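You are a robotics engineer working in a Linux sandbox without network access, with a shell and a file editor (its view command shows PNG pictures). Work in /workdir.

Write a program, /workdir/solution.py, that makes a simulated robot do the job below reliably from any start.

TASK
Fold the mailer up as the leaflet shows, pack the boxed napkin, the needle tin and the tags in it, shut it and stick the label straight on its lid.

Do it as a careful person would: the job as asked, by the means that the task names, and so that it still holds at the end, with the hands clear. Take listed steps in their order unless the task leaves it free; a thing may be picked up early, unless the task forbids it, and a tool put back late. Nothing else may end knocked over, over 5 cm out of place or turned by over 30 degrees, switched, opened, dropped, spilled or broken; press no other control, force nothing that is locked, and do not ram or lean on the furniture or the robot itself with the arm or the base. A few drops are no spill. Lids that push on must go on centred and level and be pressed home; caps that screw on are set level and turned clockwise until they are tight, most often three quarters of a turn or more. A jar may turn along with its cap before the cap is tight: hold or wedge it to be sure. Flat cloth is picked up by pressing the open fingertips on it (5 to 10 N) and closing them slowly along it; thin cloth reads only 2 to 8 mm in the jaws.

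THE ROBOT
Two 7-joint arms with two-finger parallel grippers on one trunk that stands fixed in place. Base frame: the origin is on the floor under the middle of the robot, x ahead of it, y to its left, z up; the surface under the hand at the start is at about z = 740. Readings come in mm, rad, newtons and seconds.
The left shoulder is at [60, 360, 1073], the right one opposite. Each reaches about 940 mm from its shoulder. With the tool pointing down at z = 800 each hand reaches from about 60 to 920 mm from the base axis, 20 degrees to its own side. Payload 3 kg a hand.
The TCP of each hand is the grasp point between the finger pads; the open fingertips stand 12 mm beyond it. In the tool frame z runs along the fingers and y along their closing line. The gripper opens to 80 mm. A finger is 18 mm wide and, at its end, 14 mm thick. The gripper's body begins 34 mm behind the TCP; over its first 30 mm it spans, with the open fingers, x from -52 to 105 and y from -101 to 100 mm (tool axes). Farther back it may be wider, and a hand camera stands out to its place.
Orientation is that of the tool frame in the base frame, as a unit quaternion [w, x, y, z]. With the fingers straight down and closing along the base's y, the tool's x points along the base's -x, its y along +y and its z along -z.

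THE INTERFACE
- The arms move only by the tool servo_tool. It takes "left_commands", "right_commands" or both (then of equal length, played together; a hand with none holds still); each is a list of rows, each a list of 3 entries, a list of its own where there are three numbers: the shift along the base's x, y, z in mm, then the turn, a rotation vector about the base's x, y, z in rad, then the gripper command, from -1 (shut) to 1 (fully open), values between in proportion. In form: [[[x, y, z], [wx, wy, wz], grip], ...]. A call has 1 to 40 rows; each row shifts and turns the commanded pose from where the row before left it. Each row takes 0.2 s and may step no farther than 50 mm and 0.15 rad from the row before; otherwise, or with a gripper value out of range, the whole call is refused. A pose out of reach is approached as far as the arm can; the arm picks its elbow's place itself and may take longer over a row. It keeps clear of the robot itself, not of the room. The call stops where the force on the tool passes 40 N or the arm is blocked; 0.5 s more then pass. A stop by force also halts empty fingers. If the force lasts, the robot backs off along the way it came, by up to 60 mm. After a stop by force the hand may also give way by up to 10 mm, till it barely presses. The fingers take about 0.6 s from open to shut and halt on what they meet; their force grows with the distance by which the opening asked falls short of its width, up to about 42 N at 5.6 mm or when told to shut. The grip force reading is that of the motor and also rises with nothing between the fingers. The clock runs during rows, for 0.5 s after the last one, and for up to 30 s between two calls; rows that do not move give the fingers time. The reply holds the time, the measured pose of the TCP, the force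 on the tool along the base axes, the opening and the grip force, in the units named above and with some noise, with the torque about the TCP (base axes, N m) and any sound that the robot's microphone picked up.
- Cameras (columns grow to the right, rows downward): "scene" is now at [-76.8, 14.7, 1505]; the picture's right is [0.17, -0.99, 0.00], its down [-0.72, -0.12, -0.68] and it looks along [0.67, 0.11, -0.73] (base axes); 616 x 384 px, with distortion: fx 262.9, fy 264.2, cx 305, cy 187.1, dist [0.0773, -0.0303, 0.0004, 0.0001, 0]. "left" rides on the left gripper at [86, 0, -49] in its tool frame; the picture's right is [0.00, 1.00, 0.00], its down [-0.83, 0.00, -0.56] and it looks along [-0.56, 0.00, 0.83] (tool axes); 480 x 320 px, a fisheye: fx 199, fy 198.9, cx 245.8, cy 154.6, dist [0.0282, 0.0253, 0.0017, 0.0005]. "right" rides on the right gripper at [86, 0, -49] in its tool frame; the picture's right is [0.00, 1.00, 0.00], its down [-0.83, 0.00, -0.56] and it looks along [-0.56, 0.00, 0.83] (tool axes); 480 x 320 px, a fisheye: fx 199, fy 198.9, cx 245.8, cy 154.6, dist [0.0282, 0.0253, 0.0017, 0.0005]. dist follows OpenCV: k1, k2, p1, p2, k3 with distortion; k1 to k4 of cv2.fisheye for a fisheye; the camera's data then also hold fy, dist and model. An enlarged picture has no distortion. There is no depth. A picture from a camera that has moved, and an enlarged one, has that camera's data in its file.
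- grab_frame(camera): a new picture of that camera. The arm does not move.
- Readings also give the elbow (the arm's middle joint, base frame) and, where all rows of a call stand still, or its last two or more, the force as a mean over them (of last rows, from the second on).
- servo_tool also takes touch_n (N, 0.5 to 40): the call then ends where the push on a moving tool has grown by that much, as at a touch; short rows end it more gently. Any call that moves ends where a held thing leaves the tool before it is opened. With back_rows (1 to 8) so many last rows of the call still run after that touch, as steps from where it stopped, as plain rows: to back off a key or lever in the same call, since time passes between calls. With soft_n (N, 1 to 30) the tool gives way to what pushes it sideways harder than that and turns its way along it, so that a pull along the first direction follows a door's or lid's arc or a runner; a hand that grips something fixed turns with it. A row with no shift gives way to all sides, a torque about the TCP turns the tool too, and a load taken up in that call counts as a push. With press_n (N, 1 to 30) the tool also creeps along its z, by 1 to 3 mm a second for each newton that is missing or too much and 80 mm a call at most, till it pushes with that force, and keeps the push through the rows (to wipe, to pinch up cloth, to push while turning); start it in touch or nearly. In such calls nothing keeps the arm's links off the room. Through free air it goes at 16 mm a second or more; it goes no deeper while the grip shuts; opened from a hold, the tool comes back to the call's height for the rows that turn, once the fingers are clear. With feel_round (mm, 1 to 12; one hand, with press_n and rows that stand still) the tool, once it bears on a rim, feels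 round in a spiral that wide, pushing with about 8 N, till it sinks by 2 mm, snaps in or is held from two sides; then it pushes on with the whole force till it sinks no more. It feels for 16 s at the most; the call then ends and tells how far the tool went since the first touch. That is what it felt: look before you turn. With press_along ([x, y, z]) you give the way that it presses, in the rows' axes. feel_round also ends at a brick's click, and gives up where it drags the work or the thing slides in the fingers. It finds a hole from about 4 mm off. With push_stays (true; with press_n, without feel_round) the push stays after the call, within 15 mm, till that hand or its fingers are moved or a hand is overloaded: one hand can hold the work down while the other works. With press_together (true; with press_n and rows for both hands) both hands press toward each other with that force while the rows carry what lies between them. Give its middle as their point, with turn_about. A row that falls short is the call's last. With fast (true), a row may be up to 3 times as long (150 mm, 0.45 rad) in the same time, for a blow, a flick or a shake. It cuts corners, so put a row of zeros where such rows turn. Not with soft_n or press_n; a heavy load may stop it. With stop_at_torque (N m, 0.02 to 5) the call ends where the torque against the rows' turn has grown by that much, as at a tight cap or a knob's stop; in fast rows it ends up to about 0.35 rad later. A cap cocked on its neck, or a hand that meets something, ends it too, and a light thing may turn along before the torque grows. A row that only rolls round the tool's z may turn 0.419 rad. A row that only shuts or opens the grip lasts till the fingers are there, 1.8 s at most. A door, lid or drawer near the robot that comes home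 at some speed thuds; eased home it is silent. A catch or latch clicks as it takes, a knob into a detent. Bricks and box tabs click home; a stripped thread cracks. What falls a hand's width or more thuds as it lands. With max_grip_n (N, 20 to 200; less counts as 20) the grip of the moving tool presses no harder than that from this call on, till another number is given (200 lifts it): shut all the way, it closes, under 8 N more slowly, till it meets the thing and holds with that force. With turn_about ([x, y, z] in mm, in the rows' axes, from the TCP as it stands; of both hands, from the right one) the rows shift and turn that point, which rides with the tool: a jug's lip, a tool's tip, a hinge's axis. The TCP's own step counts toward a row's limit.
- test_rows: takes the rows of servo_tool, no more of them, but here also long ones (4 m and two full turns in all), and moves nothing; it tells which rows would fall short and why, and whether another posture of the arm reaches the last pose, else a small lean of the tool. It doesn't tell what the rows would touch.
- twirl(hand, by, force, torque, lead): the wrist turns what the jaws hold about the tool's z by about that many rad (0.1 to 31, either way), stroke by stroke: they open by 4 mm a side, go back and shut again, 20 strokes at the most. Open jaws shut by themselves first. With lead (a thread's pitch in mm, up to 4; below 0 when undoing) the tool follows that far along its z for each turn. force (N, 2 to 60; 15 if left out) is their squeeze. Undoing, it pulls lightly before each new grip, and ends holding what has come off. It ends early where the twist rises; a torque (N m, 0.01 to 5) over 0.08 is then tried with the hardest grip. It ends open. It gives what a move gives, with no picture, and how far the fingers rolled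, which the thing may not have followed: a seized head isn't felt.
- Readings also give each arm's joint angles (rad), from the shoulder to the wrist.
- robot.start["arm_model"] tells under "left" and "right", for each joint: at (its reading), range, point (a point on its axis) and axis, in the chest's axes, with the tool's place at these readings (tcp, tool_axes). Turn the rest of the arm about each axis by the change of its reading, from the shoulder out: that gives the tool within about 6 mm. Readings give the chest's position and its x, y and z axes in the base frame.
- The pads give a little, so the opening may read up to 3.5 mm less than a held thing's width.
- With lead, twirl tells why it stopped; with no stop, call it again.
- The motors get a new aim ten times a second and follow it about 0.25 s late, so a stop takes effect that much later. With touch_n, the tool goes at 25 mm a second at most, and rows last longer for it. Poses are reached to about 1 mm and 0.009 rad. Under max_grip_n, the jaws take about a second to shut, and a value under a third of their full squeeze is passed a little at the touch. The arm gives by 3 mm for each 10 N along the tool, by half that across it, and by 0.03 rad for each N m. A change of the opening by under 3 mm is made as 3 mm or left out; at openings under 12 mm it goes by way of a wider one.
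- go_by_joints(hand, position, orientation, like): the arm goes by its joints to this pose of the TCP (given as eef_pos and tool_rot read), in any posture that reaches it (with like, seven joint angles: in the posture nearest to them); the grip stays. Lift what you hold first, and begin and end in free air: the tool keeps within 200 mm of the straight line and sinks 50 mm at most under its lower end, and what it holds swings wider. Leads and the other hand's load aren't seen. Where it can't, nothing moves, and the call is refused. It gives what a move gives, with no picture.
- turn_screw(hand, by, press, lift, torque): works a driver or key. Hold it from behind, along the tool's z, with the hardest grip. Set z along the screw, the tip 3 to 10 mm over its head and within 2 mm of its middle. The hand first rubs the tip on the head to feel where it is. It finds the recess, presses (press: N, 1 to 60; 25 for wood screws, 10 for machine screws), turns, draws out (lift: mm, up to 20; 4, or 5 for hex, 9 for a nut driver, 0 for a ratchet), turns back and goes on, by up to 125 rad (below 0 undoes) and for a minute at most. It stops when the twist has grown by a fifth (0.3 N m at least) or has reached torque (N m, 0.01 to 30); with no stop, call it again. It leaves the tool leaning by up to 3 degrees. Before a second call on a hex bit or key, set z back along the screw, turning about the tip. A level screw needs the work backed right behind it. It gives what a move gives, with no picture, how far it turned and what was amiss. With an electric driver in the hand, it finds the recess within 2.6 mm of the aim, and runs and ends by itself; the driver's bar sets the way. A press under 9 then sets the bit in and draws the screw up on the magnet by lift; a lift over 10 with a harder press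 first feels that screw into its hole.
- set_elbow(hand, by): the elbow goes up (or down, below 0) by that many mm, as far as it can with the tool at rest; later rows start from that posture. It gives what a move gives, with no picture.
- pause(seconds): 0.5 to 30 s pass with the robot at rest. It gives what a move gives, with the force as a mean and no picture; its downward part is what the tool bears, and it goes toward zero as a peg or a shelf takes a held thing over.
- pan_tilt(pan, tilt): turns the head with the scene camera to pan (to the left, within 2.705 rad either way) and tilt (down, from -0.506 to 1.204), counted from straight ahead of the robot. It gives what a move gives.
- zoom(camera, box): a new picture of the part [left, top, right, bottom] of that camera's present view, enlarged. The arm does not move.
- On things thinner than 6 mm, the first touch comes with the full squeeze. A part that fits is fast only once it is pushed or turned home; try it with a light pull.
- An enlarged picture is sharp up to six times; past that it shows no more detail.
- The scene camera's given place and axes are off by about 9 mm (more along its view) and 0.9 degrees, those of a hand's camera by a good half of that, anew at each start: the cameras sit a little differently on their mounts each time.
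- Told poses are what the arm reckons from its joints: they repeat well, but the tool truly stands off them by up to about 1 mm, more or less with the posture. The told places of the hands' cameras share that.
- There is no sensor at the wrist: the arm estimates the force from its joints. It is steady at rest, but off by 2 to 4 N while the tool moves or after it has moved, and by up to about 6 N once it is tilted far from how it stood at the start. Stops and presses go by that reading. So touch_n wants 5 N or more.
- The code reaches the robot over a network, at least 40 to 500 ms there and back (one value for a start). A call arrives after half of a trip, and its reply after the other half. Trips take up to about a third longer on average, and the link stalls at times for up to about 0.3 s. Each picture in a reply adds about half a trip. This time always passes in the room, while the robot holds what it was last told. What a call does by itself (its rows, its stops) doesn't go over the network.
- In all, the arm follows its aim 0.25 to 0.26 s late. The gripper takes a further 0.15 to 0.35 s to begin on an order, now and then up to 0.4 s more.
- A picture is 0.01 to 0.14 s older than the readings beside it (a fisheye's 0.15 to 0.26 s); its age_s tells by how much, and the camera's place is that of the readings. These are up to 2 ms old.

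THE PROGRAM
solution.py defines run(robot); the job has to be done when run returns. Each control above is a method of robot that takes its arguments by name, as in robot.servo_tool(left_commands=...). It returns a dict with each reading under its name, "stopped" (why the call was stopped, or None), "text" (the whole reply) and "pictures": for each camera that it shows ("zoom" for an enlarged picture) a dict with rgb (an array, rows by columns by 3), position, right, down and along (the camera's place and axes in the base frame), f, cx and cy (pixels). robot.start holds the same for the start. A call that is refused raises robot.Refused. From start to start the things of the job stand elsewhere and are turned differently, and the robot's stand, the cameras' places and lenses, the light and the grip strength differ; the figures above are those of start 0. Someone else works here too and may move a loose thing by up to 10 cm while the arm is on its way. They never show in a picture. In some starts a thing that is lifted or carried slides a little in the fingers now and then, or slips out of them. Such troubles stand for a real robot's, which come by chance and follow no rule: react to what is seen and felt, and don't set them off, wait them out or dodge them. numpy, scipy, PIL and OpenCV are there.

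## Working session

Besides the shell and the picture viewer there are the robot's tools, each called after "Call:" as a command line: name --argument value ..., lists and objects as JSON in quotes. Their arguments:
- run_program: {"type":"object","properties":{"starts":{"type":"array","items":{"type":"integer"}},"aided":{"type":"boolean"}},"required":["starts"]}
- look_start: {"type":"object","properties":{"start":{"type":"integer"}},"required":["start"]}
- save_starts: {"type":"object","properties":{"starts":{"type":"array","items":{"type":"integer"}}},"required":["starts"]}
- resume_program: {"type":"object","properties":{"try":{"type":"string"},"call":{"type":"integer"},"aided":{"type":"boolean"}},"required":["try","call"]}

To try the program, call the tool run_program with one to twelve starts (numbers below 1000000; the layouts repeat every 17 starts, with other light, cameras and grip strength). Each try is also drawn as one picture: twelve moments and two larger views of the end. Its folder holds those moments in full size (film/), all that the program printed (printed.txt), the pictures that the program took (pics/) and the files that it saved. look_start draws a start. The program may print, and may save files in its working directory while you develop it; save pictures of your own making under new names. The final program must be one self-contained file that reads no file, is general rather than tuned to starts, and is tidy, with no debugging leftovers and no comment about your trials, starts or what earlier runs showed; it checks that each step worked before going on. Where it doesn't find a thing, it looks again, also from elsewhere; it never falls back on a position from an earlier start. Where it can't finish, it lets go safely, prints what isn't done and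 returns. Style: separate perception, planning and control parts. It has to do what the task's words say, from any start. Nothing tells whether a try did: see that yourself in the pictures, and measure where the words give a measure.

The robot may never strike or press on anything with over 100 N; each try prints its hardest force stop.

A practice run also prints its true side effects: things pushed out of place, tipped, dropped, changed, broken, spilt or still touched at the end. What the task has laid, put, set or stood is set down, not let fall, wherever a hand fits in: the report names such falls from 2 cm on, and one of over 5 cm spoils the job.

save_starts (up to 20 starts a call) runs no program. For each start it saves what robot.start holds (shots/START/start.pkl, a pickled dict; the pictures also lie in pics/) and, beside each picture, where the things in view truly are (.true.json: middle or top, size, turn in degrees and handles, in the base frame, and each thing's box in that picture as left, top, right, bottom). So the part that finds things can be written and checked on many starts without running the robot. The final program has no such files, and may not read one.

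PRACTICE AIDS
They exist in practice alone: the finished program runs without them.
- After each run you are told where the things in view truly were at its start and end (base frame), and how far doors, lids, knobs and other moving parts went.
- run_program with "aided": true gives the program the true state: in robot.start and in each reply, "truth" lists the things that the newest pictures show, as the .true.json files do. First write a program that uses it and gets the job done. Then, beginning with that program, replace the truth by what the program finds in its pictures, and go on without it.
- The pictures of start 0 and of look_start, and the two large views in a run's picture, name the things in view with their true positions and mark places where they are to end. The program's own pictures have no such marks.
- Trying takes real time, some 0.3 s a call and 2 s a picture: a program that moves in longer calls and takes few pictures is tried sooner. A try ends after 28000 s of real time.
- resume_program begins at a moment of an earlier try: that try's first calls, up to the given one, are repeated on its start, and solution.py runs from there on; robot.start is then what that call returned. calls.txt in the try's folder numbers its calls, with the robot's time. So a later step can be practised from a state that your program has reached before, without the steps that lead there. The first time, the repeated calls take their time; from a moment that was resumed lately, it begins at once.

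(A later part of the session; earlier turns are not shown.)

```bash
cd /workdir; cat ops.py
```

```text
from lib import *
sin=lambda a:np.sin(rad(a)); cos=lambda a:np.cos(rad(a))
def up(ps,h): return (ps[0]+[0,0,h],)+tuple(ps[1:])
def sh(d,ps,v): return (ps[0]+d.A@np.asarray(v,float),)+tuple(ps[1:])
def lift(d,h,dz,g=None): p,R=d.cmd[h]; return (p+[0,0,dz],R,g)
def hold_pose(d,p,spin,lx=0,ly=0,w=40):
    """fingertips' lowest edge at p"""
    R=tool(spin,lx,ly); return d.W(p,R,(8.7*np.sign(-R[2,0]) if abs(R[2,0])>0.02 else 0,0,12))+(G(w),)
class Flap:
    """c: crease point, out: azimuth of the flap's outward direction"""
    def __init__(s,d,c,out,L,w,spin=0): s.d=d; s.c=np.array([*c,0.]); s.Q=rz(out+90); s.L=L; s.w=w; s.spin=spin
    def pose(s,y,z,lean,edge=1):
        R=tool(s.spin,0,-lean); return s.d.W(s.c+s.Q@[0,y,z],s.Q@R,(-8.7*edge*cos(s.spin),0,12))+(G(s.w),)
    def edge(s,a,push=0,deep=0,dz=0): return s.pose(-s.L*cos(a)-1.5*sin(a)+push,1.5-1.5*cos(a)+s.L*sin(a)-deep+dz,-1.5)
    def face(s,a,r,lean,dz=0):
        n=1.5+8.7*abs(sin(a+lean)); return s.pose(-r*cos(a)-n*sin(a),1.5+r*sin(a)-n*cos(a)+dz,lean,0)
    def ring(s,a,dr): return s.pose(-(s.L+dr)*cos(a),(s.L+dr)*sin(a),-1.5)
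    def shank(s,a,deep,lean,push):
        y=-s.L*cos(a)-1.5*sin(a)+push; z=1.5-1.5*cos(a)+s.L*sin(a)
        return s.pose(y+deep*sin(lean),max(z-deep*cos(lean),1+17.4*sin(lean)),lean)
    def raise_(s,h,N=12,lean=0):
        d=s.d; low=lambda:d.tip(h,(-8.7,0,12))[2]; out=s.Q@[0,-1,0]
        d.go(**{h:s.edge(0,-9,0,-2)},step=1.5); z0=low()
        d.go(**{h:[s.edge(0,-9,0,z0+1.5),s.edge(0,-3.5,0,z0+1)]},step=1.5); z1=low(); z=z0+1+(z0+0.7-z1); f0=d.F(h)@out
        d.go(**{h:s.edge(0,4,0,z)},step=1); f1=d.F(h)@out; push=4+np.clip((N-f1)/2.4,-1,5)
        print(f'  z0 {z0:.1f} z1 {z1:.1f} z2 {low():.1f} f0 {f0:.0f} f1 {f1:.0f} push {push:.1f}')
        for top in (28,50):
            d.go(**{h:s.edge(0,push,0,z)},step=1,say='push' if top<50 else None)
            d.go(**{h:[s.edge(a,push*min(1,1.3-a/60),0,z) for a in np.linspace(0,top,top//4)[1:]]},step=8,say=str(top))
            d.go(**{h:[s.ring(a,8) for a in np.linspace(top,6,4)]},step=15)
            if top<50: d.go(**{h:[s.edge(0,-8,0,z),s.edge(0,-3.5,0,z)]},step=2)
        d.go(**{h:[s.shank(20,18,lean,-6)]+[s.shank(a,18,lean,0.5) for a in range(20,77,5)]},step=8,say='75')
    def over(s,h,end,r,lean,start=80,lean0=0):
        s.d.go(**{h:[s.face(a,np.interp(a,[80,130],[s.L-18,r]),np.interp(a,[80,125],[lean0,lean])) for a in np.linspace(start,end,int((end-start)/7)+2)]},step=8,say=f'{end}')
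def run_stages(robot,stages,stop=None):
    d=Dev(robot); names=[n for n,_ in stages]
    if d.stage is None: d.frame()
    try:
        for n,f in stages[names.index(d.stage)+1 if d.stage else 0:]:
            f(d); d.mark(n)
            if n==stop: break
        d.snap()
    except SystemExit: pass
HAND={-1:'left',1:'right'}
def inner(d,sg):
    """fold the inner wall of side sg; the other hand holds the base"""
    d.frame(); h,o=HAND[sg],HAND[-sg]
    H=hold_pose(d,[55,0,3],90,25,0,50) if sg<0 else hold_pose(d,[-15,0,3],-90,-8,0,50); f=Flap(d,(sg*158,0),90-90*sg,65.5,44)
    d.jgo(h,f.edge(0,-9,0,130),1); d.jgo(o,up(H,130),1)
    d.go(**{o:up(H,12),h:f.edge(0,-9,0,12)})
    d.go(**{o:[up(H,0),sh(d,H,(0,-2,-8))],h:f.edge(0,-9,0,3)},step=1.5,say='down')
    f.raise_(h); ln=20 if sg>0 else 0; f.over(h,170,42,ln); d.pause(5)
    d.go(**{h:[f.face(a,45,ln) for a in (150,130,110,90,75)]+[up(f.face(70,45,ln),80)]},step=12,say='back')
    d.go(**{o:[lift(d,o,15),lift(d,o,140)]},step=15,say='free')
def grab(d,sg):
    d.frame(); h=HAND[sg]; P=lambda z,w:d.W([sg*159.5,0,z],tool(0))+(G(w),)
    d.go(**{h:[P(110,50),P(36,50)]}); d.go(**{h:[P(36,0)]*4},say='pinch')
    if d.st[h+'_grip_width']<0.8: raise SystemExit
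def carry(d,h,x,y,yaw):
    p,R=d.cmd[h]; p=d.A.T@(p-d.o); R=d.A.T@R; o=d.o[:2].copy(); y0=np.degrees(np.arctan2(d.A[1,0],d.A[0,0])); wp=[]
    for t in np.linspace(0,1,8)[1:]:
        d.frame(o+(np.array([x,y])-o)*t,y0+(yaw-y0)*t); wp.append(d.W(p,R,(0,0,0)))
    d.go(**{h:wp},step=15,ang=0.06,say='carried')
    d.go(**{h:[lift(d,h,0,G(50))]*2+[lift(d,h,130)]},say='let go')
def move(d,x,y,yaw):
    d.go(right=(np.array([450,-50,950.]),d.cmd['right'][1]))
    d.frame(); d.jgo('left',d.W([-159.5,0,150],tool(0))); grab(d,-1); carry(d,'left',x,y,yaw)
def wings(d):
    d.frame(); H=hold_pose(d,[-45,175,3],-90,-25,0,40); f=Flap(d,(77,175),0,56,2)
    d.go(left=[up(H,130),up(H,12)],right=[f.edge(0,-9,0,130),f.edge(0,-9,0,12)])
    d.go(left=[up(H,0),sh(d,H,(0,-3,-7))],right=f.edge(0,-9,0,3),step=1.5,say='down')
    f.raise_('right'); f.over('right',170,38,25); d.go(right=f.face(175,38,25,-8),step=2,say='press')
    f=Flap(d,(-77,175),180,56,2)
    d.go(left=[lift(d,'left',15),f.edge(0,-8,0,60),f.edge(0,-9,0,12)]); d.go(left=f.edge(0,-9,0,3),step=1.5,say='down')
    f.raise_('left'); f.over('left',170,38,25); d.pause(12,'held')
    g=Flap(d,(77,175),0,56,2)
    d.go(left=[f.face(a,40,25) for a in (150,130,110,90,75)],right=[g.face(a,40,25) for a in (150,130,110,90,75)],step=10)
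    d.go(left=lift(d,'left',90),right=lift(d,'right',90),say='free')
def tuck(d):
    d.frame(); H=hold_pose(d,[0,138,3],0,0,-25,50); f=Flap(d,(0,216.4),90,59.6,44)
    d.jgo('left',f.edge(0,-9,0,130)); d.jgo('right',up(H,130))
    d.go(right=up(H,12),left=f.edge(0,-9,0,12))
    d.go(right=[up(H,0),sh(d,H,(0,-3,-11))],left=f.edge(0,-9,0,3),step=1.5,say='down')
    f.raise_('left',12,22); f.over('left',122,40,25,80,20); d.pause(8)
    d.go(left=[f.face(a,42,25) for a in (100,80,60)]+[up(f.face(50,45,25),80)],step=10,say='back')
    d.go(right=[lift(d,'right',15),lift(d,'right',140)],step=15,say='free')
def front(d):
    d.frame(); H=hold_pose(d,[0,38,3],-180,0,25,50); f=Flap(d,(0,-51.5),-90,65,44)
    d.jgo('right',f.edge(0,-9,0,130)); d.jgo('left',up(H,130))
    d.go(left=up(H,12),right=f.edge(0,-9,0,12))
    d.go(left=[up(H,0),sh(d,H,(-2,-3,-8))],right=f.edge(0,-9,0,3),step=1.5,say='down')
    f.raise_('right',13,22); f.over('right',150,46,28,80,22); d.go(right=sh(d,f.face(154,46,28,-6),(0,-4,0)),step=2,say='press')
    d.go(left=[lift(d,'left',15),lift(d,'left',110)],say='alone')
def zpose(d,B,L,s=50,h=25,X=-77,w=0):
    c=np.array([X,51.5+65*cos(B),1.5+65*sin(B)]); Q=rx(B+L)
    return d.W(c+Q@[0,s,h],Q@tool(-180),(0,0,0))+(G(w),)
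def back(d):
    d.frame(); Z=lambda B,L,**k:zpose(d,B,L,**k)
    d.jgo('left',Z(0,0,h=110,X=-72,w=50)); d.go(left=[Z(0,0,h=110,X=-72,w=50),Z(0,0,h=32,X=-72,w=50)],step=20)
    d.go(left=Z(0,0,h=22,X=-74,w=50),step=1,say='seat')
    d.go(left=[Z(0,0,h=22,X=-74)]*4,say='pinch')
    Z=lambda B,L:zpose(d,B,L,h=22)
    path=lambda *P:[Z(*(np.array(a)+(np.array(b)-a)*t)) for a,b in zip(P,P[1:]) for t in np.linspace(0,1,7)[1:]]
    d.go(left=path((0,0),(22,0),(35,-45),(65,-72)),step=4,ang=0.05,say='65'); d.go(left=path((65,-72),(34,-42)),step=6,say='relax')
    f=Flap(d,(0,-51.5),-90,65,44); g=Flap(d,(-25,-51.5),-90,65,44)
    d.go(right=[f.face(a,46,28) for a in (150,130,110,90,75)],step=6,say='F free')
    d.go(right=[g.pose(-14,12,30),g.pose(-2.5,12,30)],step=3,say='stop')
    for a,b in (((34,-42),(95,-98)),((95,-98),(130,-122)),((130,-122),(160,-145))): d.go(left=path(a,b),step=4,ang=0.05,say=str(b))
    d.pause(12,'held')
    d.go(left=path((160,-145),(130,-122),(94,-88)),step=6,ang=0.05,say='back'); p,R=d.cmd['left']
    d.go(left=[(p,R,G(40))]*2+[(p-R[:,2]*70,R)],step=15,say='free')
    d.go(right=[g.pose(-20,12,30),g.pose(-40,130,30)])

def slide(d,h,x,y,yaw):
    p,R=d.cmd[h]; p=d.A.T@(p-d.o); R=d.A.T@R; o=d.o[:2].copy(); y0=np.degrees(np.arctan2(d.A[1,0],d.A[0,0])); wp=[]
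    for t in np.linspace(0,1,8)[1:]:
        d.frame(o+(np.array([x,y])-o)*t,y0+(yaw-y0)*t); wp.append(d.W(p,R,(0,0,0)))
    d.go(**{h:wp},step=15,ang=0.06,say='carried')
def ear_poses(W,sx,sy,z=38,r=32):
    w=62 if sy>0 else 32
    c=np.array([sx*85,sy*51.5,z]); u=lambda e:np.array([sx*cos(e),-sy*sin(e),0]); n=lambda e:np.array([sx*sin(e),sy*cos(e),0])
    P=lambda e,off=1.5,w=w if sy>0 else 16:W(c+r*u(e)+(off-w/2)*n(e),tool(sx*sy*(90-e)))+(G(w),)
    def Q(e):
        k=np.interp(e,[90,130,172],[r-8.7,r-4,r-2]); p=c+k*u(e)+1.5*n(e)
        return W(p+[-sx*w/2,-sy*8.7,0],tool(0))+(G(w),)
    return P,Q
def ear(d,sx,sy,erect=False):
    h=HAND[sx]; P,Q=ear_poses(d.W,sx,sy)
    d.jgo(h,up(P(0,50,76),90),1); d.go(**{h:[up(P(0,50,76),85),P(0,50,76)]},step=20)
    d.go(**{h:[P(0,o,w) for o,w in ((42,68),(34,62),(26,62 if sy>0 else 46),(18,62 if sy>0 else 32))]+[P(0,10),P(0)]},step=5,say='0')
    d.go(**{h:[P(e) for e in range(10,91,10)]},ang=0.1,say='90')
    d.go(**{h:[Q(90)]*2+[Q(e) for e in range(98,180,8)]+[sh(d,Q(176),(0,sy*7,0))]},step=4,say='176'); d.pause(6)
    d.go(**{h:[Q(e) for e in (170,150,130,110,90)]},step=10,say='free')
    if erect:
        c=np.array([0,51.5,1.5]); v=np.array([sx*80,-21.5,36])
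        E=lambda a,w:d.W(c+rx(a)@v,tool(0,0,8-a*0.6))+(G(w),)
        d.go(**{h:[E(0,40),E(0,20)]+[E(0,0)]*4},step=8,say='pinch'); d.go(**{h:[E(a,0) for a in (7,14,21,27)]},step=3,say='erect'); d.pause(4)
        d.go(**{h:[E(24,0),E(24,30),E(24,30),E(24,30)]},say='open')
    d.go(**{h:lift(d,h,90)},step=20)
def hold_inner(d,sg):
    d.frame(); d.jgo(HAND[sg],d.W([sg*159.5,0,150],tool(0))); grab(d,sg)
def lean_inner(d,sg,a):
    d.go(**{HAND[sg]:[up(d.W(np.array([sg*159.5,0,1.5])+34.5*np.array([sg*sin(k),0,cos(k)]),tool(0,sg*k,0)),-4*k/12) for k in (a/2,a)]},ang=0.07,step=3)
def let_go(d,h,w=40,dz=110):
    p,R=d.cmd[h]; d.go(**{h:[(p,R,G(w))]*3+[(p-R[:,2]*45,R),(p-R[:,2]*45+[0,0,dz-45],R)]},step=20,say='let go')
def ears_r(d):
    d.go(right=(np.array([450,-50,950.]),d.cmd['right'][1]))
    hold_inner(d,-1); slide(d,'left',500,215,-65); lean_inner(d,-1,12); d.frame()
    ear(d,1,1); ear(d,1,-1); lean_inner(d,-1,-0.1); let_go(d,'left')
def ears_l(d):
    hold_inner(d,1); slide(d,'right',500,230,-105); lean_inner(d,1,12); d.frame()
    ear(d,-1,1,True); ear(d,-1,-1); lean_inner(d,1,-0.1); slide(d,'right',500,215,-90); let_go(d,'right')
def side_poses(W,sg,Y=6):
    corner=lambda a:np.array([88.2+72.1*cos(a),1.5+72.1*sin(a)])
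    def pinch(a,lean,w=0,k=36):
        u,z=corner(a)+k*np.array([-sin(lean),cos(lean)]); return W([sg*u,22,z],tool(0,-sg*lean,0))+(G(w),)
    def outer(u,z,lean,w):
        """outer finger's pad edge at (u,z)"""
        return W([sg*u,Y,z],tool(0,sg*lean,0),(0,-sg*w/2,12))+(G(w),)
    def sweep(a,lean,off=0,w=80,deep=10):
        u,z=corner(a)+1.5*np.array([cos(a)+sin(a),sin(a)-cos(a)])+[off,0]-deep*np.array([sin(lean),cos(lean)]); return outer(u,z,lean,w)
    return pinch,outer,sweep
def front_hold(W,sg,w=0,lean=34,z=46,a=90,X=48,back=0):
    Q=rx(90-a); R=Q@tool(sg*90,-sg*lean,0); return W(np.array([0,-51.5,1.5])+Q@np.array([-sg*X,0,z-1.5])-back*R[:,2],R)+(G(w),)
def side(d,sg):
    d.frame(); h,o=HAND[sg],HAND[-sg]; pinch,outer,sweep=side_poses(d.W,sg); H=lambda **k:front_hold(d.W,sg,**k)
    d.jgo(h,up(pinch(0,0,50),100),1); d.jgo(o,H(w=50,a=82,back=90),1)
    d.go(**{o:[H(w=50,a=82,back=80),H(w=50,a=82)],h:[up(pinch(0,0,50),90),pinch(0,0,50)]},step=20)
    d.go(**{h:[pinch(0,0)]*4},say='pinch')
    d.go(**{o:[H(w=30,a=84),H(w=20,a=86),H(w=10,a=88)]+[H(a=91)]*3+[up(H(a=91),-3)]},step=2,say='hold')
    d.go(**{h:[pinch(a,min(0,(40-a)*0.6)) for a in range(8,89,8)]},step=5,ang=0.07,say='up'); d.pause(8)
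    d.go(**{h:[pinch(72,-15),pinch(54,0)]},step=5,ang=0.06,say='back')
    d.go(**{h:[pinch(54,0,w) for w in (20,40,40,40)]+[pinch(54,0,40,85)]},step=15,say='off')
    B=lambda u,z,w=62:outer(u+14+w,z,0,w)
    d.go(**{h:[B(165,140),B(165,98)]},step=20,say='behind')
    d.go(**{h:[B(110,100),B(60,100),B(42,92),B(32,78)]},step=6,say='32')
    d.go(**{h:[B(31,60),B(31,50,52),B(31,40,46),B(31,29,45)]},step=4,say='down')
def lock(d,sg):
    d.frame(); h,o=HAND[sg],HAND[-sg]; pinch,outer,sweep=side_poses(d.W,sg)
    d.go(**{h:[outer(90,29,2,w) for w in np.linspace(45,15,7)]+[outer(90,29,2,15)]*2},say='15')
    C=lambda u,z,lean,w:d.W([sg*u,6,z],tool(0,sg*lean,0),(0,0,-34))+(G(w),)
    for z,l in ((65,2),(65,-9),(62,-9),(59,-9),(56,-9),(53,-9)): d.go(**{h:[C(84,z,l,15)]},step=1,ang=0.02,say=f'{z} {l}')
    d.go(**{h:[C(84,70,-5,15)]},step=2,say='up')
    d.go(**{h:[C(84,72,0,w) for w in (26,26,26)]+[C(87,150,0,26)]},step=15,say='free')
    let_go(d,o)

def park(d):
    d.go(left=lift(d,'left',60),right=lift(d,'right',60))
    d.jgo('left',(np.array([480,420,1000.]),rz(-90)@tool(0)))
def bframe(d):
    b=d.T['label feeder']; A=rz(b['yaw']); d.frame(np.array(b['centre'])-A@[0,96,0],b['yaw'])
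def peek(d):
    park(d); bframe(d)
    d.jgo('right',d.W([0,-40,170],tool(0)),1); d.look('right'); d.snap(at=(0,40,60),r=110,cam='right')
    d.jgo('right',d.W([70,40,130],tool(90)),1); d.look('right'); d.snap(at=(0,60,60),r=110,cam='right')
    d.snap(at=(0,30,40),r=110)
    for n in ('label','label feeder','boxed napkin'): print(d.T[n])
def iframe(d,n):
    b=d.T[n]; d.frame(b['centre'],b['yaw'])
def q7(h,ps):
    p,R=ps[:2]; m=1 if h=='left' else -1
    q=-m*np.arctan2(p[1]-m*360,p[0]-60)+m*np.arctan2(-R[1,0],-R[0,0]); return (q+0.785+np.pi)%(2*np.pi)-np.pi
def reposition(d):
    d.go(left=lift(d,'left',60),right=lift(d,'right',60)); d.jgo('right',(np.array([480,-100,1000.]),rz(-90)@tool(0)))
    d.note(d.r.grab_frame(camera='scene')); d.frame(); P=lambda z,w:d.W([-85,-10,z],tool(0))+(G(w),)
    d.jgo('left',P(160,40)); d.go(left=[P(160,40),P(50,40)]); d.go(left=[P(50,0)]*4,say='pinch')
    slide(d,'left',540,200,-90); let_go(d,'left',36,130)
    d.jgo('left',(np.array([480,460,1000.]),rz(-90)@tool(0)))
    d.note(d.r.grab_frame(camera='scene')); d.frame()
def shove(d):
    iframe(d,'boxed napkin'); sg=1; P=lambda x,z:d.W([sg*x,0,z],tool(0,0,-12))+(G(0),)
    d.jgo('right',P(-84,130),1); d.go(right=[P(-84,130),P(-84,10)],step=25); d.go(right=[P(6,10)],step=6,say='shoved'); d.go(right=[P(0,10),P(0,130)])
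    d.look('right'); print(d.T['boxed napkin'])
def put(d,n,s,X,z):
    iframe(d,n); w=d.T[n]['size'][1]
    sp=min((90,-90),key=lambda a:abs(q7('right',d.W([s,0,0],tool(a))))) if not s else 90*np.sign(s)
    P=lambda z,w:d.W([s,0,z],tool(sp))+(G(w),)
    d.jgo('right',P(130,w+20))
    for zz in (90,60,35):
        d.go(right=P(zz,w+20)); d.note(d.r.grab_frame(camera='right')); iframe(d,n)
    d.go(right=[P(35,w+20),P(12,w+20)],step=25); d.go(right=[P(12,0)]*4); d.go(right=P(130,0),step=25)
    d.frame(); P=lambda z,w:d.W([X+s*np.sign(sp),0,z],tool(90))+(G(w),)
    d.jgo('right',P(130,0)); d.go(right=[P(z+10,0)],step=20); d.go(right=[P(z,0)],step=3); d.go(right=[P(z,w+4.5)]*4); d.go(right=[P(z,w-12)]*3+[P(130,w-12)] if w>45 else [P(130,w+4.5)],step=25,say='out')
    d.note(d.r.grab_frame(camera='right')); print(d.T[n]['centre'])
def pack(d):
    put(d,'boxed napkin',20,0,24); put(d,'needle tin',0,-30,26); put(d,'tags',0,30,26)
def lid_poses(W,X):
    H=np.array([X,51.5,66.5])
    def rim(a,R,lean,edge,w=44):
        """fingertip corner at polar angle a (0 = straight back, 90 = up) about the hinge; edge +1: the front corner"""
        return W(H+R*np.array([0,cos(a),sin(a)]),tool(0,0,lean),(8.7*edge,0,12))+(G(w),)
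    def on_tuck(th,tau,r,lean,off=0,w=44):
        u=lambda a:np.array([0,-cos(a),sin(a)]); n=lambda a:np.array([0,sin(a),cos(a)])
        return W(H+99.9*u(th)+r*u(th-tau)+(1.5+off)*n(th-tau),tool(0,0,lean),(-8.7,0,12))+(G(w),)
    return rim,on_tuck
def raise_lid(d):
    d.note(d.r.grab_frame(camera='scene')); d.frame(); rim,on=lid_poses(d.W,-25)
    H=d.W([89.7,0,68],tool(90,35,0),(-1,0,12))+(G(66),)
    d.jgo('right',up(H,90)); d.jgo('left',up(rim(16,150,0,1),90))
    d.go(right=[up(H,90),up(H,8)],left=[up(rim(16,150,0,1),90),rim(16,150,0,1)],step=20)
    d.go(right=[H,sh(d,H,(1,0,-7))],step=1.5,say='hold')
    d.go(left=[rim(18,125,0,1),rim(23,106,0,1)],step=4,say='near')
    for a0,a1 in ((23,45),(45,70),(70,95),(95,120),(120,140)):
        d.go(left=[rim(a,np.interp(a,[23,90,140],[106,104,100]),np.interp(a,[100,160],[0,-15]),np.interp(a,[75,115],[1,-1])) for a in np.linspace(a0,a1,6)[1:]],step=7,ang=0.06); d.show(str(a1))
def enter(d):
    rim,on=lid_poses(d.W,-25)
    d.go(left=[rim(a,102,-10,-1) for a in (150,160)],step=5); d.pause(2,'held')
    d.go(left=[rim(a,104,-10,-1) for a in (150,140,130,120,110)]+[rim(115,140,-10,-1)],step=10,say='free')
    d.go(right=sh(d,d.cmd['right'],(0,0,-5)),step=1.5,say='hold')
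    d.note(d.r.grab_frame(camera='scene')); d.frame(); rim,on=lid_poses(d.W,-15)
    th=90-d.T['mailer lid']['now']; r=45
    d.go(left=[on(th,67,r,-15,25),on(th,67,r,-15,4)],step=10,say='near')
    for t,tau in ((th,75),((th+40)/2,90),(41,102),(39,112),(33,113),(27,110)):
        d.go(left=on(t,tau,r,-15),step=2.5); d.show(f'{t:.0f} {tau}')
def press_lid(d):
    rim,on=lid_poses(d.W,-15)
    d.go(left=[on(27,110,45,-15,14)],step=4,say='off'); d.pause(1,'rest')
    P=lambda z:d.W([-15,-30,z],tool(0))+(G(44),)
    d.go(left=[lift(d,'left',50),P(150)],step=15,say='over')
    for z in (100,85,76,72,69,66): d.go(left=P(z),step=3 if z>80 else 1,say=str(z))
    d.pause(3); d.go(left=P(130),step=8,say='free'); d.pause(3,'rest')
def put_long(d,n,z):
    iframe(d,n); w=55; sp=min((0,180),key=lambda a:abs(q7('right',d.W([0,0,0],tool(a)))))
    P=lambda z,w:d.W([0,0,z],tool(sp))+(G(w),)
    d.jgo('right',P(130,w+20))
    for zz in (90,60,35): d.go(right=P(zz,w+20)); d.note(d.r.grab_frame(camera='right')); print(zz,d.T[n]['centre'],d.T['label']['centre']); iframe(d,n)
    d.go(right=[P(35,w+20),P(12,w+20)],step=25); d.go(right=[P(12,0)]*4); d.go(right=P(130,0),step=25)
    d.frame(); P=lambda z,w:d.W([0,0,z],tool(0))+(G(w),)
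    d.jgo('right',P(130,0)); d.go(right=[P(z+10,0)],step=20); d.go(right=[P(z,0)],step=3); d.go(right=[P(z,w+8)]*4+[P(130,w+8)],step=25,say='out')
def pack(d):
    put(d,'boxed napkin',20,0,24); put(d,'needle tin',0,0,26); put_long(d,'tags',42)
def lid2(W,X=0):
    H=np.array([X,51.5,66.5]); T=lambda l:tool(-90,0,l); s=np.sign(T(0)[1,1])
    rim=lambda a,R,lean,edge:W(H+R*np.array([0,cos(a),sin(a)]),T(lean),(0,14*edge*s,12))+(G(0),)
    palm=lambda Y,z,lean,y:W([X,Y,z],T(lean),(0,y*s,-34))+(G(0),)
    return rim,palm
def raise_lid(d):
    d.note(d.r.grab_frame(camera='scene')); d.frame(); rim,palm=lid2(d.W)
    H=d.W([89.7,0,68],tool(90,35,0),(-1,0,12))+(G(66),)
    d.jgo('right',up(H,90)); d.jgo('left',up(rim(16,150,0,-1),90))
    d.go(right=[up(H,90),up(H,8)],left=[up(rim(16,150,0,-1),90),rim(16,150,0,-1)],step=20)
    d.go(right=[H,sh(d,H,(1,0,-11))],step=1.5,say='hold')
    d.go(left=[rim(18,125,0,-1),rim(23,106,0,-1)],step=4,say='near')
    for a0,a1 in ((23,70),(70,120),(120,160)):
        d.go(left=[rim(a,np.interp(a,[23,90,140],[106,104,103]),0,np.interp(a,[75,125],[-1,1])) for a in np.linspace(a0,a1,8)[1:]],step=9,ang=0.06); d.show(str(a1),['left'])
    d.go(left=[rim(a,105,0,1) for a in (150,135,120,105)]+[rim(105,150,0,1)],step=12,say='free')
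def enter(d):
    rim,palm=lid2(d.W)
    for P in ([(112,150,0),(116,120,0)],[(122,100,0),(128,90,0)],[(140,90,0),(150,90,0)],[(160,90,-5),(170,90,-10)],[(177,91,-10)]):
        d.go(left=[rim(*p,1) for p in P],step=3,say=str(P[-1]))
    d.go(left=[rim(178,106,-6,1)],step=2,say='off')
    for Y,z in ((-56,112),(-56,100),(-56,85),(-56,72),(-56,69),(-56,66),(-56,63)): d.go(left=palm(Y,z,-2,25),step=3 if z>70 else 1,say=str(z))
def press_lid(d):
    d.pause(3); d.go(left=lift(d,'left',20),step=2,say='free'); d.go(left=lift(d,'left',70),step=10,say='free'); d.pause(5,'rest')
def jfree(d,h,ps):
    p,R=ps[:2]; x,y,z,w=Rot.from_matrix(R).as_quat()
    r=d.note(d.r.go_by_joints(hand=h,position=[float(v) for v in p],orientation=[w,x,y,z])); d.cmd[h]=(np.array(p),R)
    print('  jfree',h,np.round(r[h+'_joint angles'],2).tolist(),r['stopped'])
def lab(d,say=''):
    L=d.T['label']; print('   label',say,I(d.A.T@(np.array(L['centre'])-d.o)),L['yaw'],L['tilt'],L['foot_top_z'],L['size'])
def watch(d,at=None,r=None,cam='right'):
    d.pause(0.5); d.note(d.r.zoom(camera=cam,box=[126,150,366,310]))
def label_a(d):
    d.note(d.r.grab_frame(camera='scene')); iframe(d,'label'); lean=25
    R=tool(90,0,-lean); s=np.sign(R[1,1])
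    A=lambda y,z,w:d.W([0,y,81+z],R,(0,s*w/2,12))+(G(w),)
    B=lambda y,z,w:d.W([0,y,81+z],R,(0,-s*w/2,4))+(G(w),)
    jfree(d,'right',B(-47,80,40)); d.go(right=[B(-47,80,40),B(-47,0,40)],step=20); watch(d,(0,-25,85)); lab(d)
    d.go(right=[B(-35.5,0,40)],step=2); watch(d,(0,-25,85)); lab(d,'push')
    d.go(right=[B(-34,5,40),B(-31,10,40)],step=2); watch(d,(0,-25,85)); lab(d,'up')
    d.go(right=[B(-26,12,30),A(-19,2,12)],step=1.5); watch(d,(0,-25,85)); lab(d,'in')
    d.go(right=[A(-19,1.5,w) for w in (9,6,3,0,0,0,0)],say='pinch'); watch(d,(0,-25,85)); lab(d,'pinch')
    d.go(right=[A(-12,25,0)],step=3); watch(d,(0,-15,95)); lab(d,'peel')
    d.go(right=[A(0,60,0),A(0,90,0)],step=4,say='up'); watch(d,(0,10,130),80); lab(d,'up')
def lori(al,be):
    return max((rx(-be)@rz(al)@tool(sp,0,-90) for sp in (90,-90)),key=lambda R:R[2,0])
AL,BE=-45,40
def lpose(d,y,z,w,be=BE,back=0,x=0,n=0):
    """middle of the pads at label point (x,y,z)"""
    R=lori(AL,be); return d.W(np.array([x,y,z])-back*R[:,2]+n*np.array([0,sin(be),cos(be)]),R,(0,0,5))+(G(w),)
def label_pick(d):
    d.go(right=[lift(d,'right',20),lift(d,'right',120)],step=15); d.jgo('left',(np.array([480,460,1000.]),rz(-90)@tool(0)))
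    d.jgo('right',(np.array([560,-150,1000.]),rz(-90)@tool(90)))
    d.note(d.r.grab_frame(camera='scene')); iframe(d,'label'); x=10*np.sign(AL)
    P=lambda y,z,w,**k:lpose(d,y,81+z,w,x=x,**k)
    jfree(d,'right',P(-70,70,36)); d.go(right=[P(-70,70,36),P(-65,4,36)],step=20); d.go(right=[P(-30,3,36)],step=5); watch(d); lab(d)
    d.go(right=[P(-30,6,w) for w in (30,24,18,12,6,0,0,0,0)],say='pinch'); watch(d); lab(d,'pinch')
    d.go(right=[P(-26,25,0)],step=3); watch(d); lab(d,'peel')
    d.go(right=[P(-20,50,0),P(-20,90,0)],step=5,say='up'); watch(d); lab(d,'up')
def label_put(d):
    d.note(d.r.grab_frame(camera='scene')); d.frame(); x=20+10*np.sign(AL)
    P=lambda y,z,w,**k:lpose(d,y,68+z,w,x=x,**k)
    jfree(d,'right',P(-25,110,0)); d.go(right=[P(-25,110,0),P(-25,60,0)],step=15); watch(d); lab(d,'60')
    d.go(right=[P(-23,40,0)],step=3); watch(d); lab(d,'40')
    d.go(right=[P(-27,22,0)],step=3,say='22'); watch(d); lab(d,'22')
    d.go(right=[P(-27,22,w,n=w/2) for w in (6,12,18,18,18)],say='open'); watch(d); lab(d,'open')
    d.go(right=[P(-60,24,18,n=9)],step=3,say='away'); watch(d); lab(d,'away')
    d.go(right=[P(-70,90,18,n=9)],step=10); d.snap(at=(0,0,68),r=90); lab(d,'end')
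def low_pose(d,p,R,w=0):
    """the lowest point of the shut fingertips at p"""
    off=np.array([8.7*np.sign(-R[2,0])*(abs(R[2,0])>.05),14*np.sign(-R[2,1])*(abs(R[2,1])>.05),12]); return d.W(p,R,off)+(G(w),)
def label_put(d):
    d.note(d.r.grab_frame(camera='scene')); d.frame(); x=20+10*np.sign(AL)
    P=lambda y,z,w,**k:lpose(d,y,68+z,w,x=x,**k)
    R=rz(-45)@tool(0,0,38); Q=lambda z,b=0:low_pose(d,np.array([20,24,68+z])-b*R[:,2],R)
    jfree(d,'right',P(-25,110,0)); d.go(right=[P(-25,110,0),P(-25,60,0)],step=15)
    d.go(right=[P(-24,40,0),P(-28,21,0)],step=3,say='21'); lab(d,'21')
    d.jgo('left',Q(20,110),1); d.go(left=[Q(20,100),Q(8)],step=15); d.go(left=[Q(1),Q(-4)],step=1,say='press'); watch(d); lab(d,'press')
    d.go(right=[P(-28,21,w,n=w/2) for w in (6,12,18,18,18)],say='open'); watch(d); lab(d,'open')
    for y in (-33,-40,-60): d.go(right=[P(y,21,18,n=9)],step=2); d.show(str(y)); watch(d); lab(d,'away')
    d.go(left=[Q(10),Q(10,100)],step=10); d.go(right=[P(-100,90,18,n=9)],step=10); d.jgo('left',(np.array([520,420,1000.]),rz(-90)@tool(0)))
    d.jgo('right',(np.array([500,-200,1000.]),rz(-90)@tool(90))); d.snap(at=(0,0,68),r=80); lab(d,'end')
def label_dab(d):
    P=lambda x,y,z:d.W([x,y,68+z],tool(0))+(G(0),)
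    d.jgo('left',P(20,28,80)); d.go(left=P(20,28,8),step=20)
    for y in (30,15,0,-15,-30):
        for x in (8,32): d.go(left=[P(x,y,4)],step=8); d.go(left=[P(x,y,1),P(x,y,-5),P(x,y,-5)],step=1.5,say='dab' if x==8 else None); d.go(left=P(x,y,4),step=5)
    d.go(left=P(20,-20,110)); d.look('left'); lab(d,'end'); d.snap(at=(0,0,68),r=80,cam='left')
    d.go(left=P(-200,0,200)); d.snap(at=(0,0,68),r=80)
```

```bash
cd /workdir; cat model.py; cat geo.py; cat z.sh; cat sheet.py
```

```text
"""offline model: arms (IK + spheres), hands (point clouds), card panels"""
import numpy as np, cv2
from lib import *
DH=[(0,333,0),(0,0,-90),(0,316,90),(82.5,0,90),(-82.5,384,-90),(0,0,90),(88,0,90)]
LO=np.array([-2.862,-1.728,-2.862,-3.037,-2.862,0.017,-2.862]); HI=np.array([2.862,1.728,2.862,-0.105,2.862,3.717,2.862])
J7={'left':-np.pi/4,'right':np.pi/4}
BASE={'left':np.array([60,360,740.]),'right':np.array([60,-360,740.])}
def std(q,h='left'):
    m=-1 if h=='left' else 1
    return np.array([m*q[0],q[1],m*q[2],-q[3],m*q[4],np.pi-q[5],m*q[6]+J7[h]])
RX=[rx(a) for _,_,a in DH]; TOOL={'left':rz(225),'right':rz(135)}
def Rz(t): c,s=np.cos(t),np.sin(t); return np.array([[c,-s,0],[s,c,0],[0,0,1.]])
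def fk(h,q):
    p=BASE[h].copy(); R=np.eye(3); out=[]
    for (a,d,_),X,t in zip(DH,RX,q):
        p=p+R[:,0]*a; R=R@X@Rz(t); p=p+R[:,2]*d; out.append((p,R))
    return out,(p+R[:,2]*207,R@TOOL[h])
HOME={'left':std([0.007,-0.014,-0.003,2.222,0,0.934,0.005]),'right':std([0.209,-0.012,0.075,2.042,0.003,1.114,0.284],'right')}
def ik(h,q,p,R,n=12):
    q=q.copy()
    for it in range(n):
        L,(tp,tR)=fk(h,q); e=np.r_[(p-tp)/300,Rot.from_matrix(R@tR.T).as_rotvec()]
        if np.abs(e).max()<5e-4: break
        J=np.array([np.r_[np.cross(Rj[:,2],tp-pj)/300,Rj[:,2]] for pj,Rj in L]).T; w=np.ones(7)
        for _ in range(3):
            Jw=J*w; dq=w*(Jw.T@np.linalg.solve(Jw@Jw.T+2e-3*np.eye(6),e)); bad=((q+dq>HI)|(q+dq<LO))&(w>0)
            if not bad.any(): break
            w[bad]=0
        q=np.clip(q+dq*min(1,0.3/np.abs(dq).max()),LO,HI)
    return q,np.linalg.norm(e[:3])*300+np.linalg.norm(e[3:])*100
def travel(h,q,wps):
    p,R=fk(h,q)[1]; worst=0; qs=[]
    for w in wps:
        v=Rot.from_matrix(w[1]@R.T).as_rotvec(); n=int(max(np.linalg.norm(w[0]-p)/50,np.linalg.norm(v)/0.2))+1
        for k in range(1,n+1):
            q,e=ik(h,q,p+(w[0]-p)*k/n,Rot.from_rotvec(v*k/n).as_matrix()@R); worst=max(worst,e)
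        p,R=w[0],w[1]; qs.append(q)
    return q,worst
SPH={0:[(0,-80,0,58),(0,-30,0,58),(0,0,-120,58),(0,0,-170,58)],1:[(0,0,30,58),(0,0,80,58),(0,-120,0,58),(0,-170,0,58)],2:[(0,0,-60,50),(0,0,-100,58),(80,60,0,55),(80,20,0,55)],
 3:[(0,0,20,55),(0,0,60,55),(-80,95,0,58),(-80,60,0,55)],4:[(0,55,0,50),(0,80,0,48),(0,0,-220,58),(0,45,-180,45),(0,65,-130,40),(0,75,-90,42),(0,80,-50,44)],
 5:[(0,0,0,50),(45,0,0,50),(88,35,0,46),(88,-10,0,46)],6:[(0,0,70,45),(20,40,80,25),(40,20,80,25),(40,60,85,20),(60,40,85,20)]}
def spheres(h,q):
    L,_=fk(h,q); return np.array([np.r_[L[i][0]+L[i][1]@np.array(s[:3],float),s[3]] for i in SPH for s in SPH[i]])
def hand_boxes(w):
    w=w/2; B={}
    for s,k in ((1,'+'),(-1,'-')):
        B['tip'+k]=(-8.7,8.7,*sorted((s*w,s*(w+14))),-6,12); B['fin'+k]=(-10,10,*sorted((s*(w+6),s*(w+20))),-15,-6); B['root'+k]=(-10.5,10.5,*sorted((s*(w+8),s*(w+25))),-34,-15)
    B['body']=(-23,23,-101,101,-50,-34); B['body2']=(-30,30,-101,101,-105,-50); B['bbox']=(-54,-28,-20,20,-84,-47); B['cam']=(77,110,-15,15,-85,-49); B['rod']=(30,80,-5,5,-100,-70); B['wrist']=(-40,40,-40,40,-220,-105)
    return B
def cloud(b,h=7):
    g=[np.linspace(b[2*i],b[2*i+1],max(2,int((b[2*i+1]-b[2*i])/h)+2)) for i in range(3)]
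    P=np.stack(np.meshgrid(*g,indexing='ij'),-1); m=np.ones(P.shape[:3],bool); m[1:-1,1:-1,1:-1]=False
    return P[m]
def sd_box(b,P):
    b=np.array(b,float); q=np.abs(P-(b[0::2]+b[1::2])/2)-(b[1::2]-b[0::2])/2
    return np.linalg.norm(np.maximum(q,0),axis=-1)+np.minimum(q.max(-1),0)
_C={}
def hand_cloud(w):
    w=round(w)
    if w not in _C: _C[w]={k:cloud(b,4 if k[:3] in('tip','fin') else 9) for k,b in hand_boxes(w).items()}
    return _C[w]
def panels(A):
    """A: crease angles by short name -> {name:(origin,R,polygon)} in the mailer frame"""
    g=lambda k:A.get(k,0); out={}
    def add(n,par,piv,ax,poly):
        o,R,_=out[par]; Q=Rot.from_rotvec(np.array(ax,float)*rad(g(n))).as_matrix(); pv=np.array([*piv,0.])
        out[n]=(o+R@(pv-Q@pv),R@Q,np.array(poly,float))
    out['base']=(np.array([0,0,1.5]),np.eye(3),np.array([(-88,-51.5),(88,-51.5),(88,51.5),(-88,51.5)]))
    add('F','base',(0,-51.5),(-1,0,0),[(-85,-116.5),(85,-116.5),(85,-51.5),(-85,-51.5)])
    add('B','base',(0,51.5),(1,0,0),[(-85,116.5),(85,116.5),(85,51.5),(-85,51.5)])
    add('Lid','B',(0,116.5),(1,0,0),[(-77,116.5),(77,116.5),(77,216.4),(-77,216.4)])
    add('Tuck','Lid',(0,216.4),(1,0,0),[(-73,216.4),(73,216.4),(73,256),(67,270),(53,276),(-53,276),(-67,270),(-73,256)])
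    for s,k in ((-1,'l'),(1,'r')):
        ax=(0,-s,0); m=lambda P,t=1:[(s*x,t*y) for x,y in P]; ear=[(85,54),(132,54),(132,98),(108,113.5),(85,113.5)]
        add(k+'fe','F',(s*85,0),ax,m(ear,-1)); add(k+'be','B',(s*85,0),ax,m(ear))
        add(k+'W','Lid',(s*77,0),ax,m([(77,119),(110,135),(133,160),(133,190),(77,210)]))
        add(k+'O','base',(s*88.2,0),ax,m([(88.2,-52),(153.5,-52),(153.5,52),(88.2,52)]))
        add(k+'T',k+'O',(s*153.5,0),ax,m([(153.5,-50),(160.3,-50),(160.3,50),(153.5,50)]))
        add(k+'I',k+'T',(s*160.3,0),ax,m([(160.3,-48),(223.5,-45),(223.5,45),(160.3,48)]))
    return out
def sd_panel(pan,P):
    o,R,poly=pan; q=(P-o)@R; a=poly; b=np.roll(poly,-1,0); e=b-a; n=np.stack([e[:,1],-e[:,0]],1); n/=np.linalg.norm(n,axis=1)[:,None]
    n*=np.sign(((a-poly.mean(0))*n).sum(1))[:,None]
    d2=(q[:,None,:2]*n-a*n).sum(-1).max(1); dz=np.abs(q[:,2])-1.5
    return np.hypot(np.maximum(d2,0),np.maximum(dz,0))+np.minimum(np.maximum(d2,dz),0)
def M(p,R,off=(0,0,12)): return np.asarray(p,float)-R@np.asarray(off,float),R
def near(pose,w,A,lim=8,skip=()):
    """hand parts near the card/table (mailer frame pose)"""
    p,R=pose[:2]; res={}; PN=panels(A)
    for k,C in hand_cloud(w).items():
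        P=C@R.T+p; k=k.rstrip('2')
        for n,dv in [('table',P[:,2].min())]+[(n,sd_panel(pn,P).min()) for n,pn in PN.items()]:
            if dv<lim and n not in skip: res[k+'/'+n]=min(res.get(k+'/'+n,99),dv)
    return ' '.join(f'{k}:{v:.0f}' for k,v in res.items())
def hands_gap(a,wa,b,wb):
    best=(999,'')
    for k,C in hand_cloud(wa).items():
        P=(C@a[1].T+a[0]-b[0])@b[1]
        for n,bx in hand_boxes(wb).items(): best=min(best,(sd_box(bx,P).min(),k+'/'+n))
    return best
def arms_gap(ql,qr):
    S={'left':spheres('left',ql),'right':spheres('right',qr)}; a,b=S['left'],S['right']
    g=(np.linalg.norm(a[:,None,:3]-b[None,:,:3],axis=-1)-a[:,None,3]-b[None,:,3]).min()
    for h,q,o in (('left',ql,'right'),('right',qr,'left')):
        p,R=fk(h,q)[1]; P=(S[o][:,:3]-p)@R
        for n,bx in hand_boxes(0).items():
            if n in('body2','cam','bbox'): g=min(g,(sd_box(bx,P)-S[o][:,3]).min())
    return g
class Place:
    def __init__(s,x,y,yaw): s.o=np.array([x,y,740.]); s.A=rz(yaw); s.q={h:HOME[h].copy() for h in HOME}; s.pose={}; s.w={}
    def w_(s,ps): return s.o+s.A@ps[0],s.A@ps[1]
    def go(s,h,*poses,w=None):
        s.q[h],e=travel(h,s.q[h],[s.w_(p) for p in poses]); s.pose[h]=poses[-1]
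        if w is not None: s.w[h]=w
        s.w.setdefault(h,0); s.e=e; return e
    def lim(s,h): m=np.minimum(s.q[h]-LO,HI-s.q[h]); return f'j{m.argmin()+1}:{m.min():.2f}'
    def rep(s,say,h,A=None,**kw):
        t=f'{say:16s} {h[0]} err{s.e:.0f} {s.lim(h)} arms{arms_gap(s.q["left"],s.q["right"]):.0f}'
        if len(s.pose)==2: g=hands_gap(s.pose['left'],s.w['left'],s.pose['right'],s.w['right']); t+=f' hands{g[0]:.0f}({g[1]})'
        if A is not None: t+=' | '+near(s.pose[h],s.w[h],A,**kw)
        print(t)
import json, cv2, numpy as np
def load(path):
    c=json.load(open(path[:-4]+'.json')); c['rgb']=cv2.imread(path)[:,:,::-1].copy()
    for k in ('position','right','down','along'): c[k]=np.array(c[k],float)
    return c
def project(c,P):
    d=np.asarray(P,float)-c['position']
    x,y,z=d@c['right'],d@c['down'],d@c['along']
    fy=c.get('fy',c['f'])
    if c.get('model')=='fisheye':
        r=np.hypot(x,y); th=np.arctan2(r,z); k=c['dist']
        td=th*(1+k[0]*th**2+k[1]*th**4+k[2]*th**6+k[3]*th**8); s=td/np.maximum(r,1e-9)
        a,b=x*s,y*s
    else:
        a,b=x/z,y/z
        if c.get('model')=='radial':
            k1,k2,p1,p2,k3=c['dist']; r2=a*a+b*b; m=1+k1*r2+k2*r2**2+k3*r2**3
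            a,b=a*m+2*p1*a*b+p2*(r2+2*a*a), b*m+p1*(r2+2*b*b)+2*p2*a*b
    return np.stack([c['f']*a+c['cx'],fy*b+c['cy']],-1)
def rectify(c,centre,yaw,xr,yr,z,s):
    X,Y=np.meshgrid(np.arange(xr[0],xr[1],1/s),np.arange(yr[1],yr[0],-1/s))
    ca,sa=np.cos(yaw),np.sin(yaw)
    P=np.stack([centre[0]+ca*X-sa*Y,centre[1]+sa*X+ca*Y,np.full_like(X,z)],-1)
    uv=project(c,P).astype(np.float32)
    return cv2.remap(c['rgb'],uv[...,0],uv[...,1],cv2.INTER_CUBIC)
#!/bin/sh
# contact sheet of the newest run's pictures: z.sh pattern width cols [gain] [run]
cd /workdir; R=${5:-$(ls -d runs/* | tail -1)}; python3 -c "
import cv2,numpy as np; cv2.imwrite('view/s.png',np.zeros((8,8,3),np.uint8))"
python3 sheet.py $(ls $R/pics/*$1.png | head -12) -w $2 -c $3 -g ${4:-1.3}
import sys, cv2, numpy as np
def sheet(files,out,cols=3,w=480,rot=False,gain=1.0):
    ims=[]
    for f in files:
        im=cv2.imread(f)
        if rot: im=im[::-1,::-1].copy()
        h=int(im.shape[0]*w/im.shape[1]); im=cv2.resize(im,(w,h),interpolation=cv2.INTER_AREA if w<im.shape[1] else cv2.INTER_CUBIC)
        im=np.clip(im*gain,0,255).astype(np.uint8)
        cv2.putText(im,f.split('/')[-1][:-4],(4,14),0,0.45,(0,255,255),1)
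        ims.append(im)
    rows=[]
    for i in range(0,len(ims),cols):
        r=ims[i:i+cols]; H=max(x.shape[0] for x in r)
        r=[np.vstack([x,np.zeros((H-x.shape[0],w,3),np.uint8)]) for x in r]
        while len(r)<cols: r.append(np.zeros((H,w,3),np.uint8))
        rows.append(np.hstack(r))
    cv2.imwrite(out,np.vstack(rows))
if __name__=='__main__':
    import argparse
    a=argparse.ArgumentParser(); a.add_argument('files',nargs='+'); a.add_argument('-o',default='/workdir/view/s.png'); a.add_argument('-c',type=int,default=3); a.add_argument('-w',type=int,default=480); a.add_argument('-r',action='store_true'); a.add_argument('-g',type=float,default=1.0)
    a=a.parse_args(); sheet(a.files,a.o,a.c,a.w,a.r,a.g)
```

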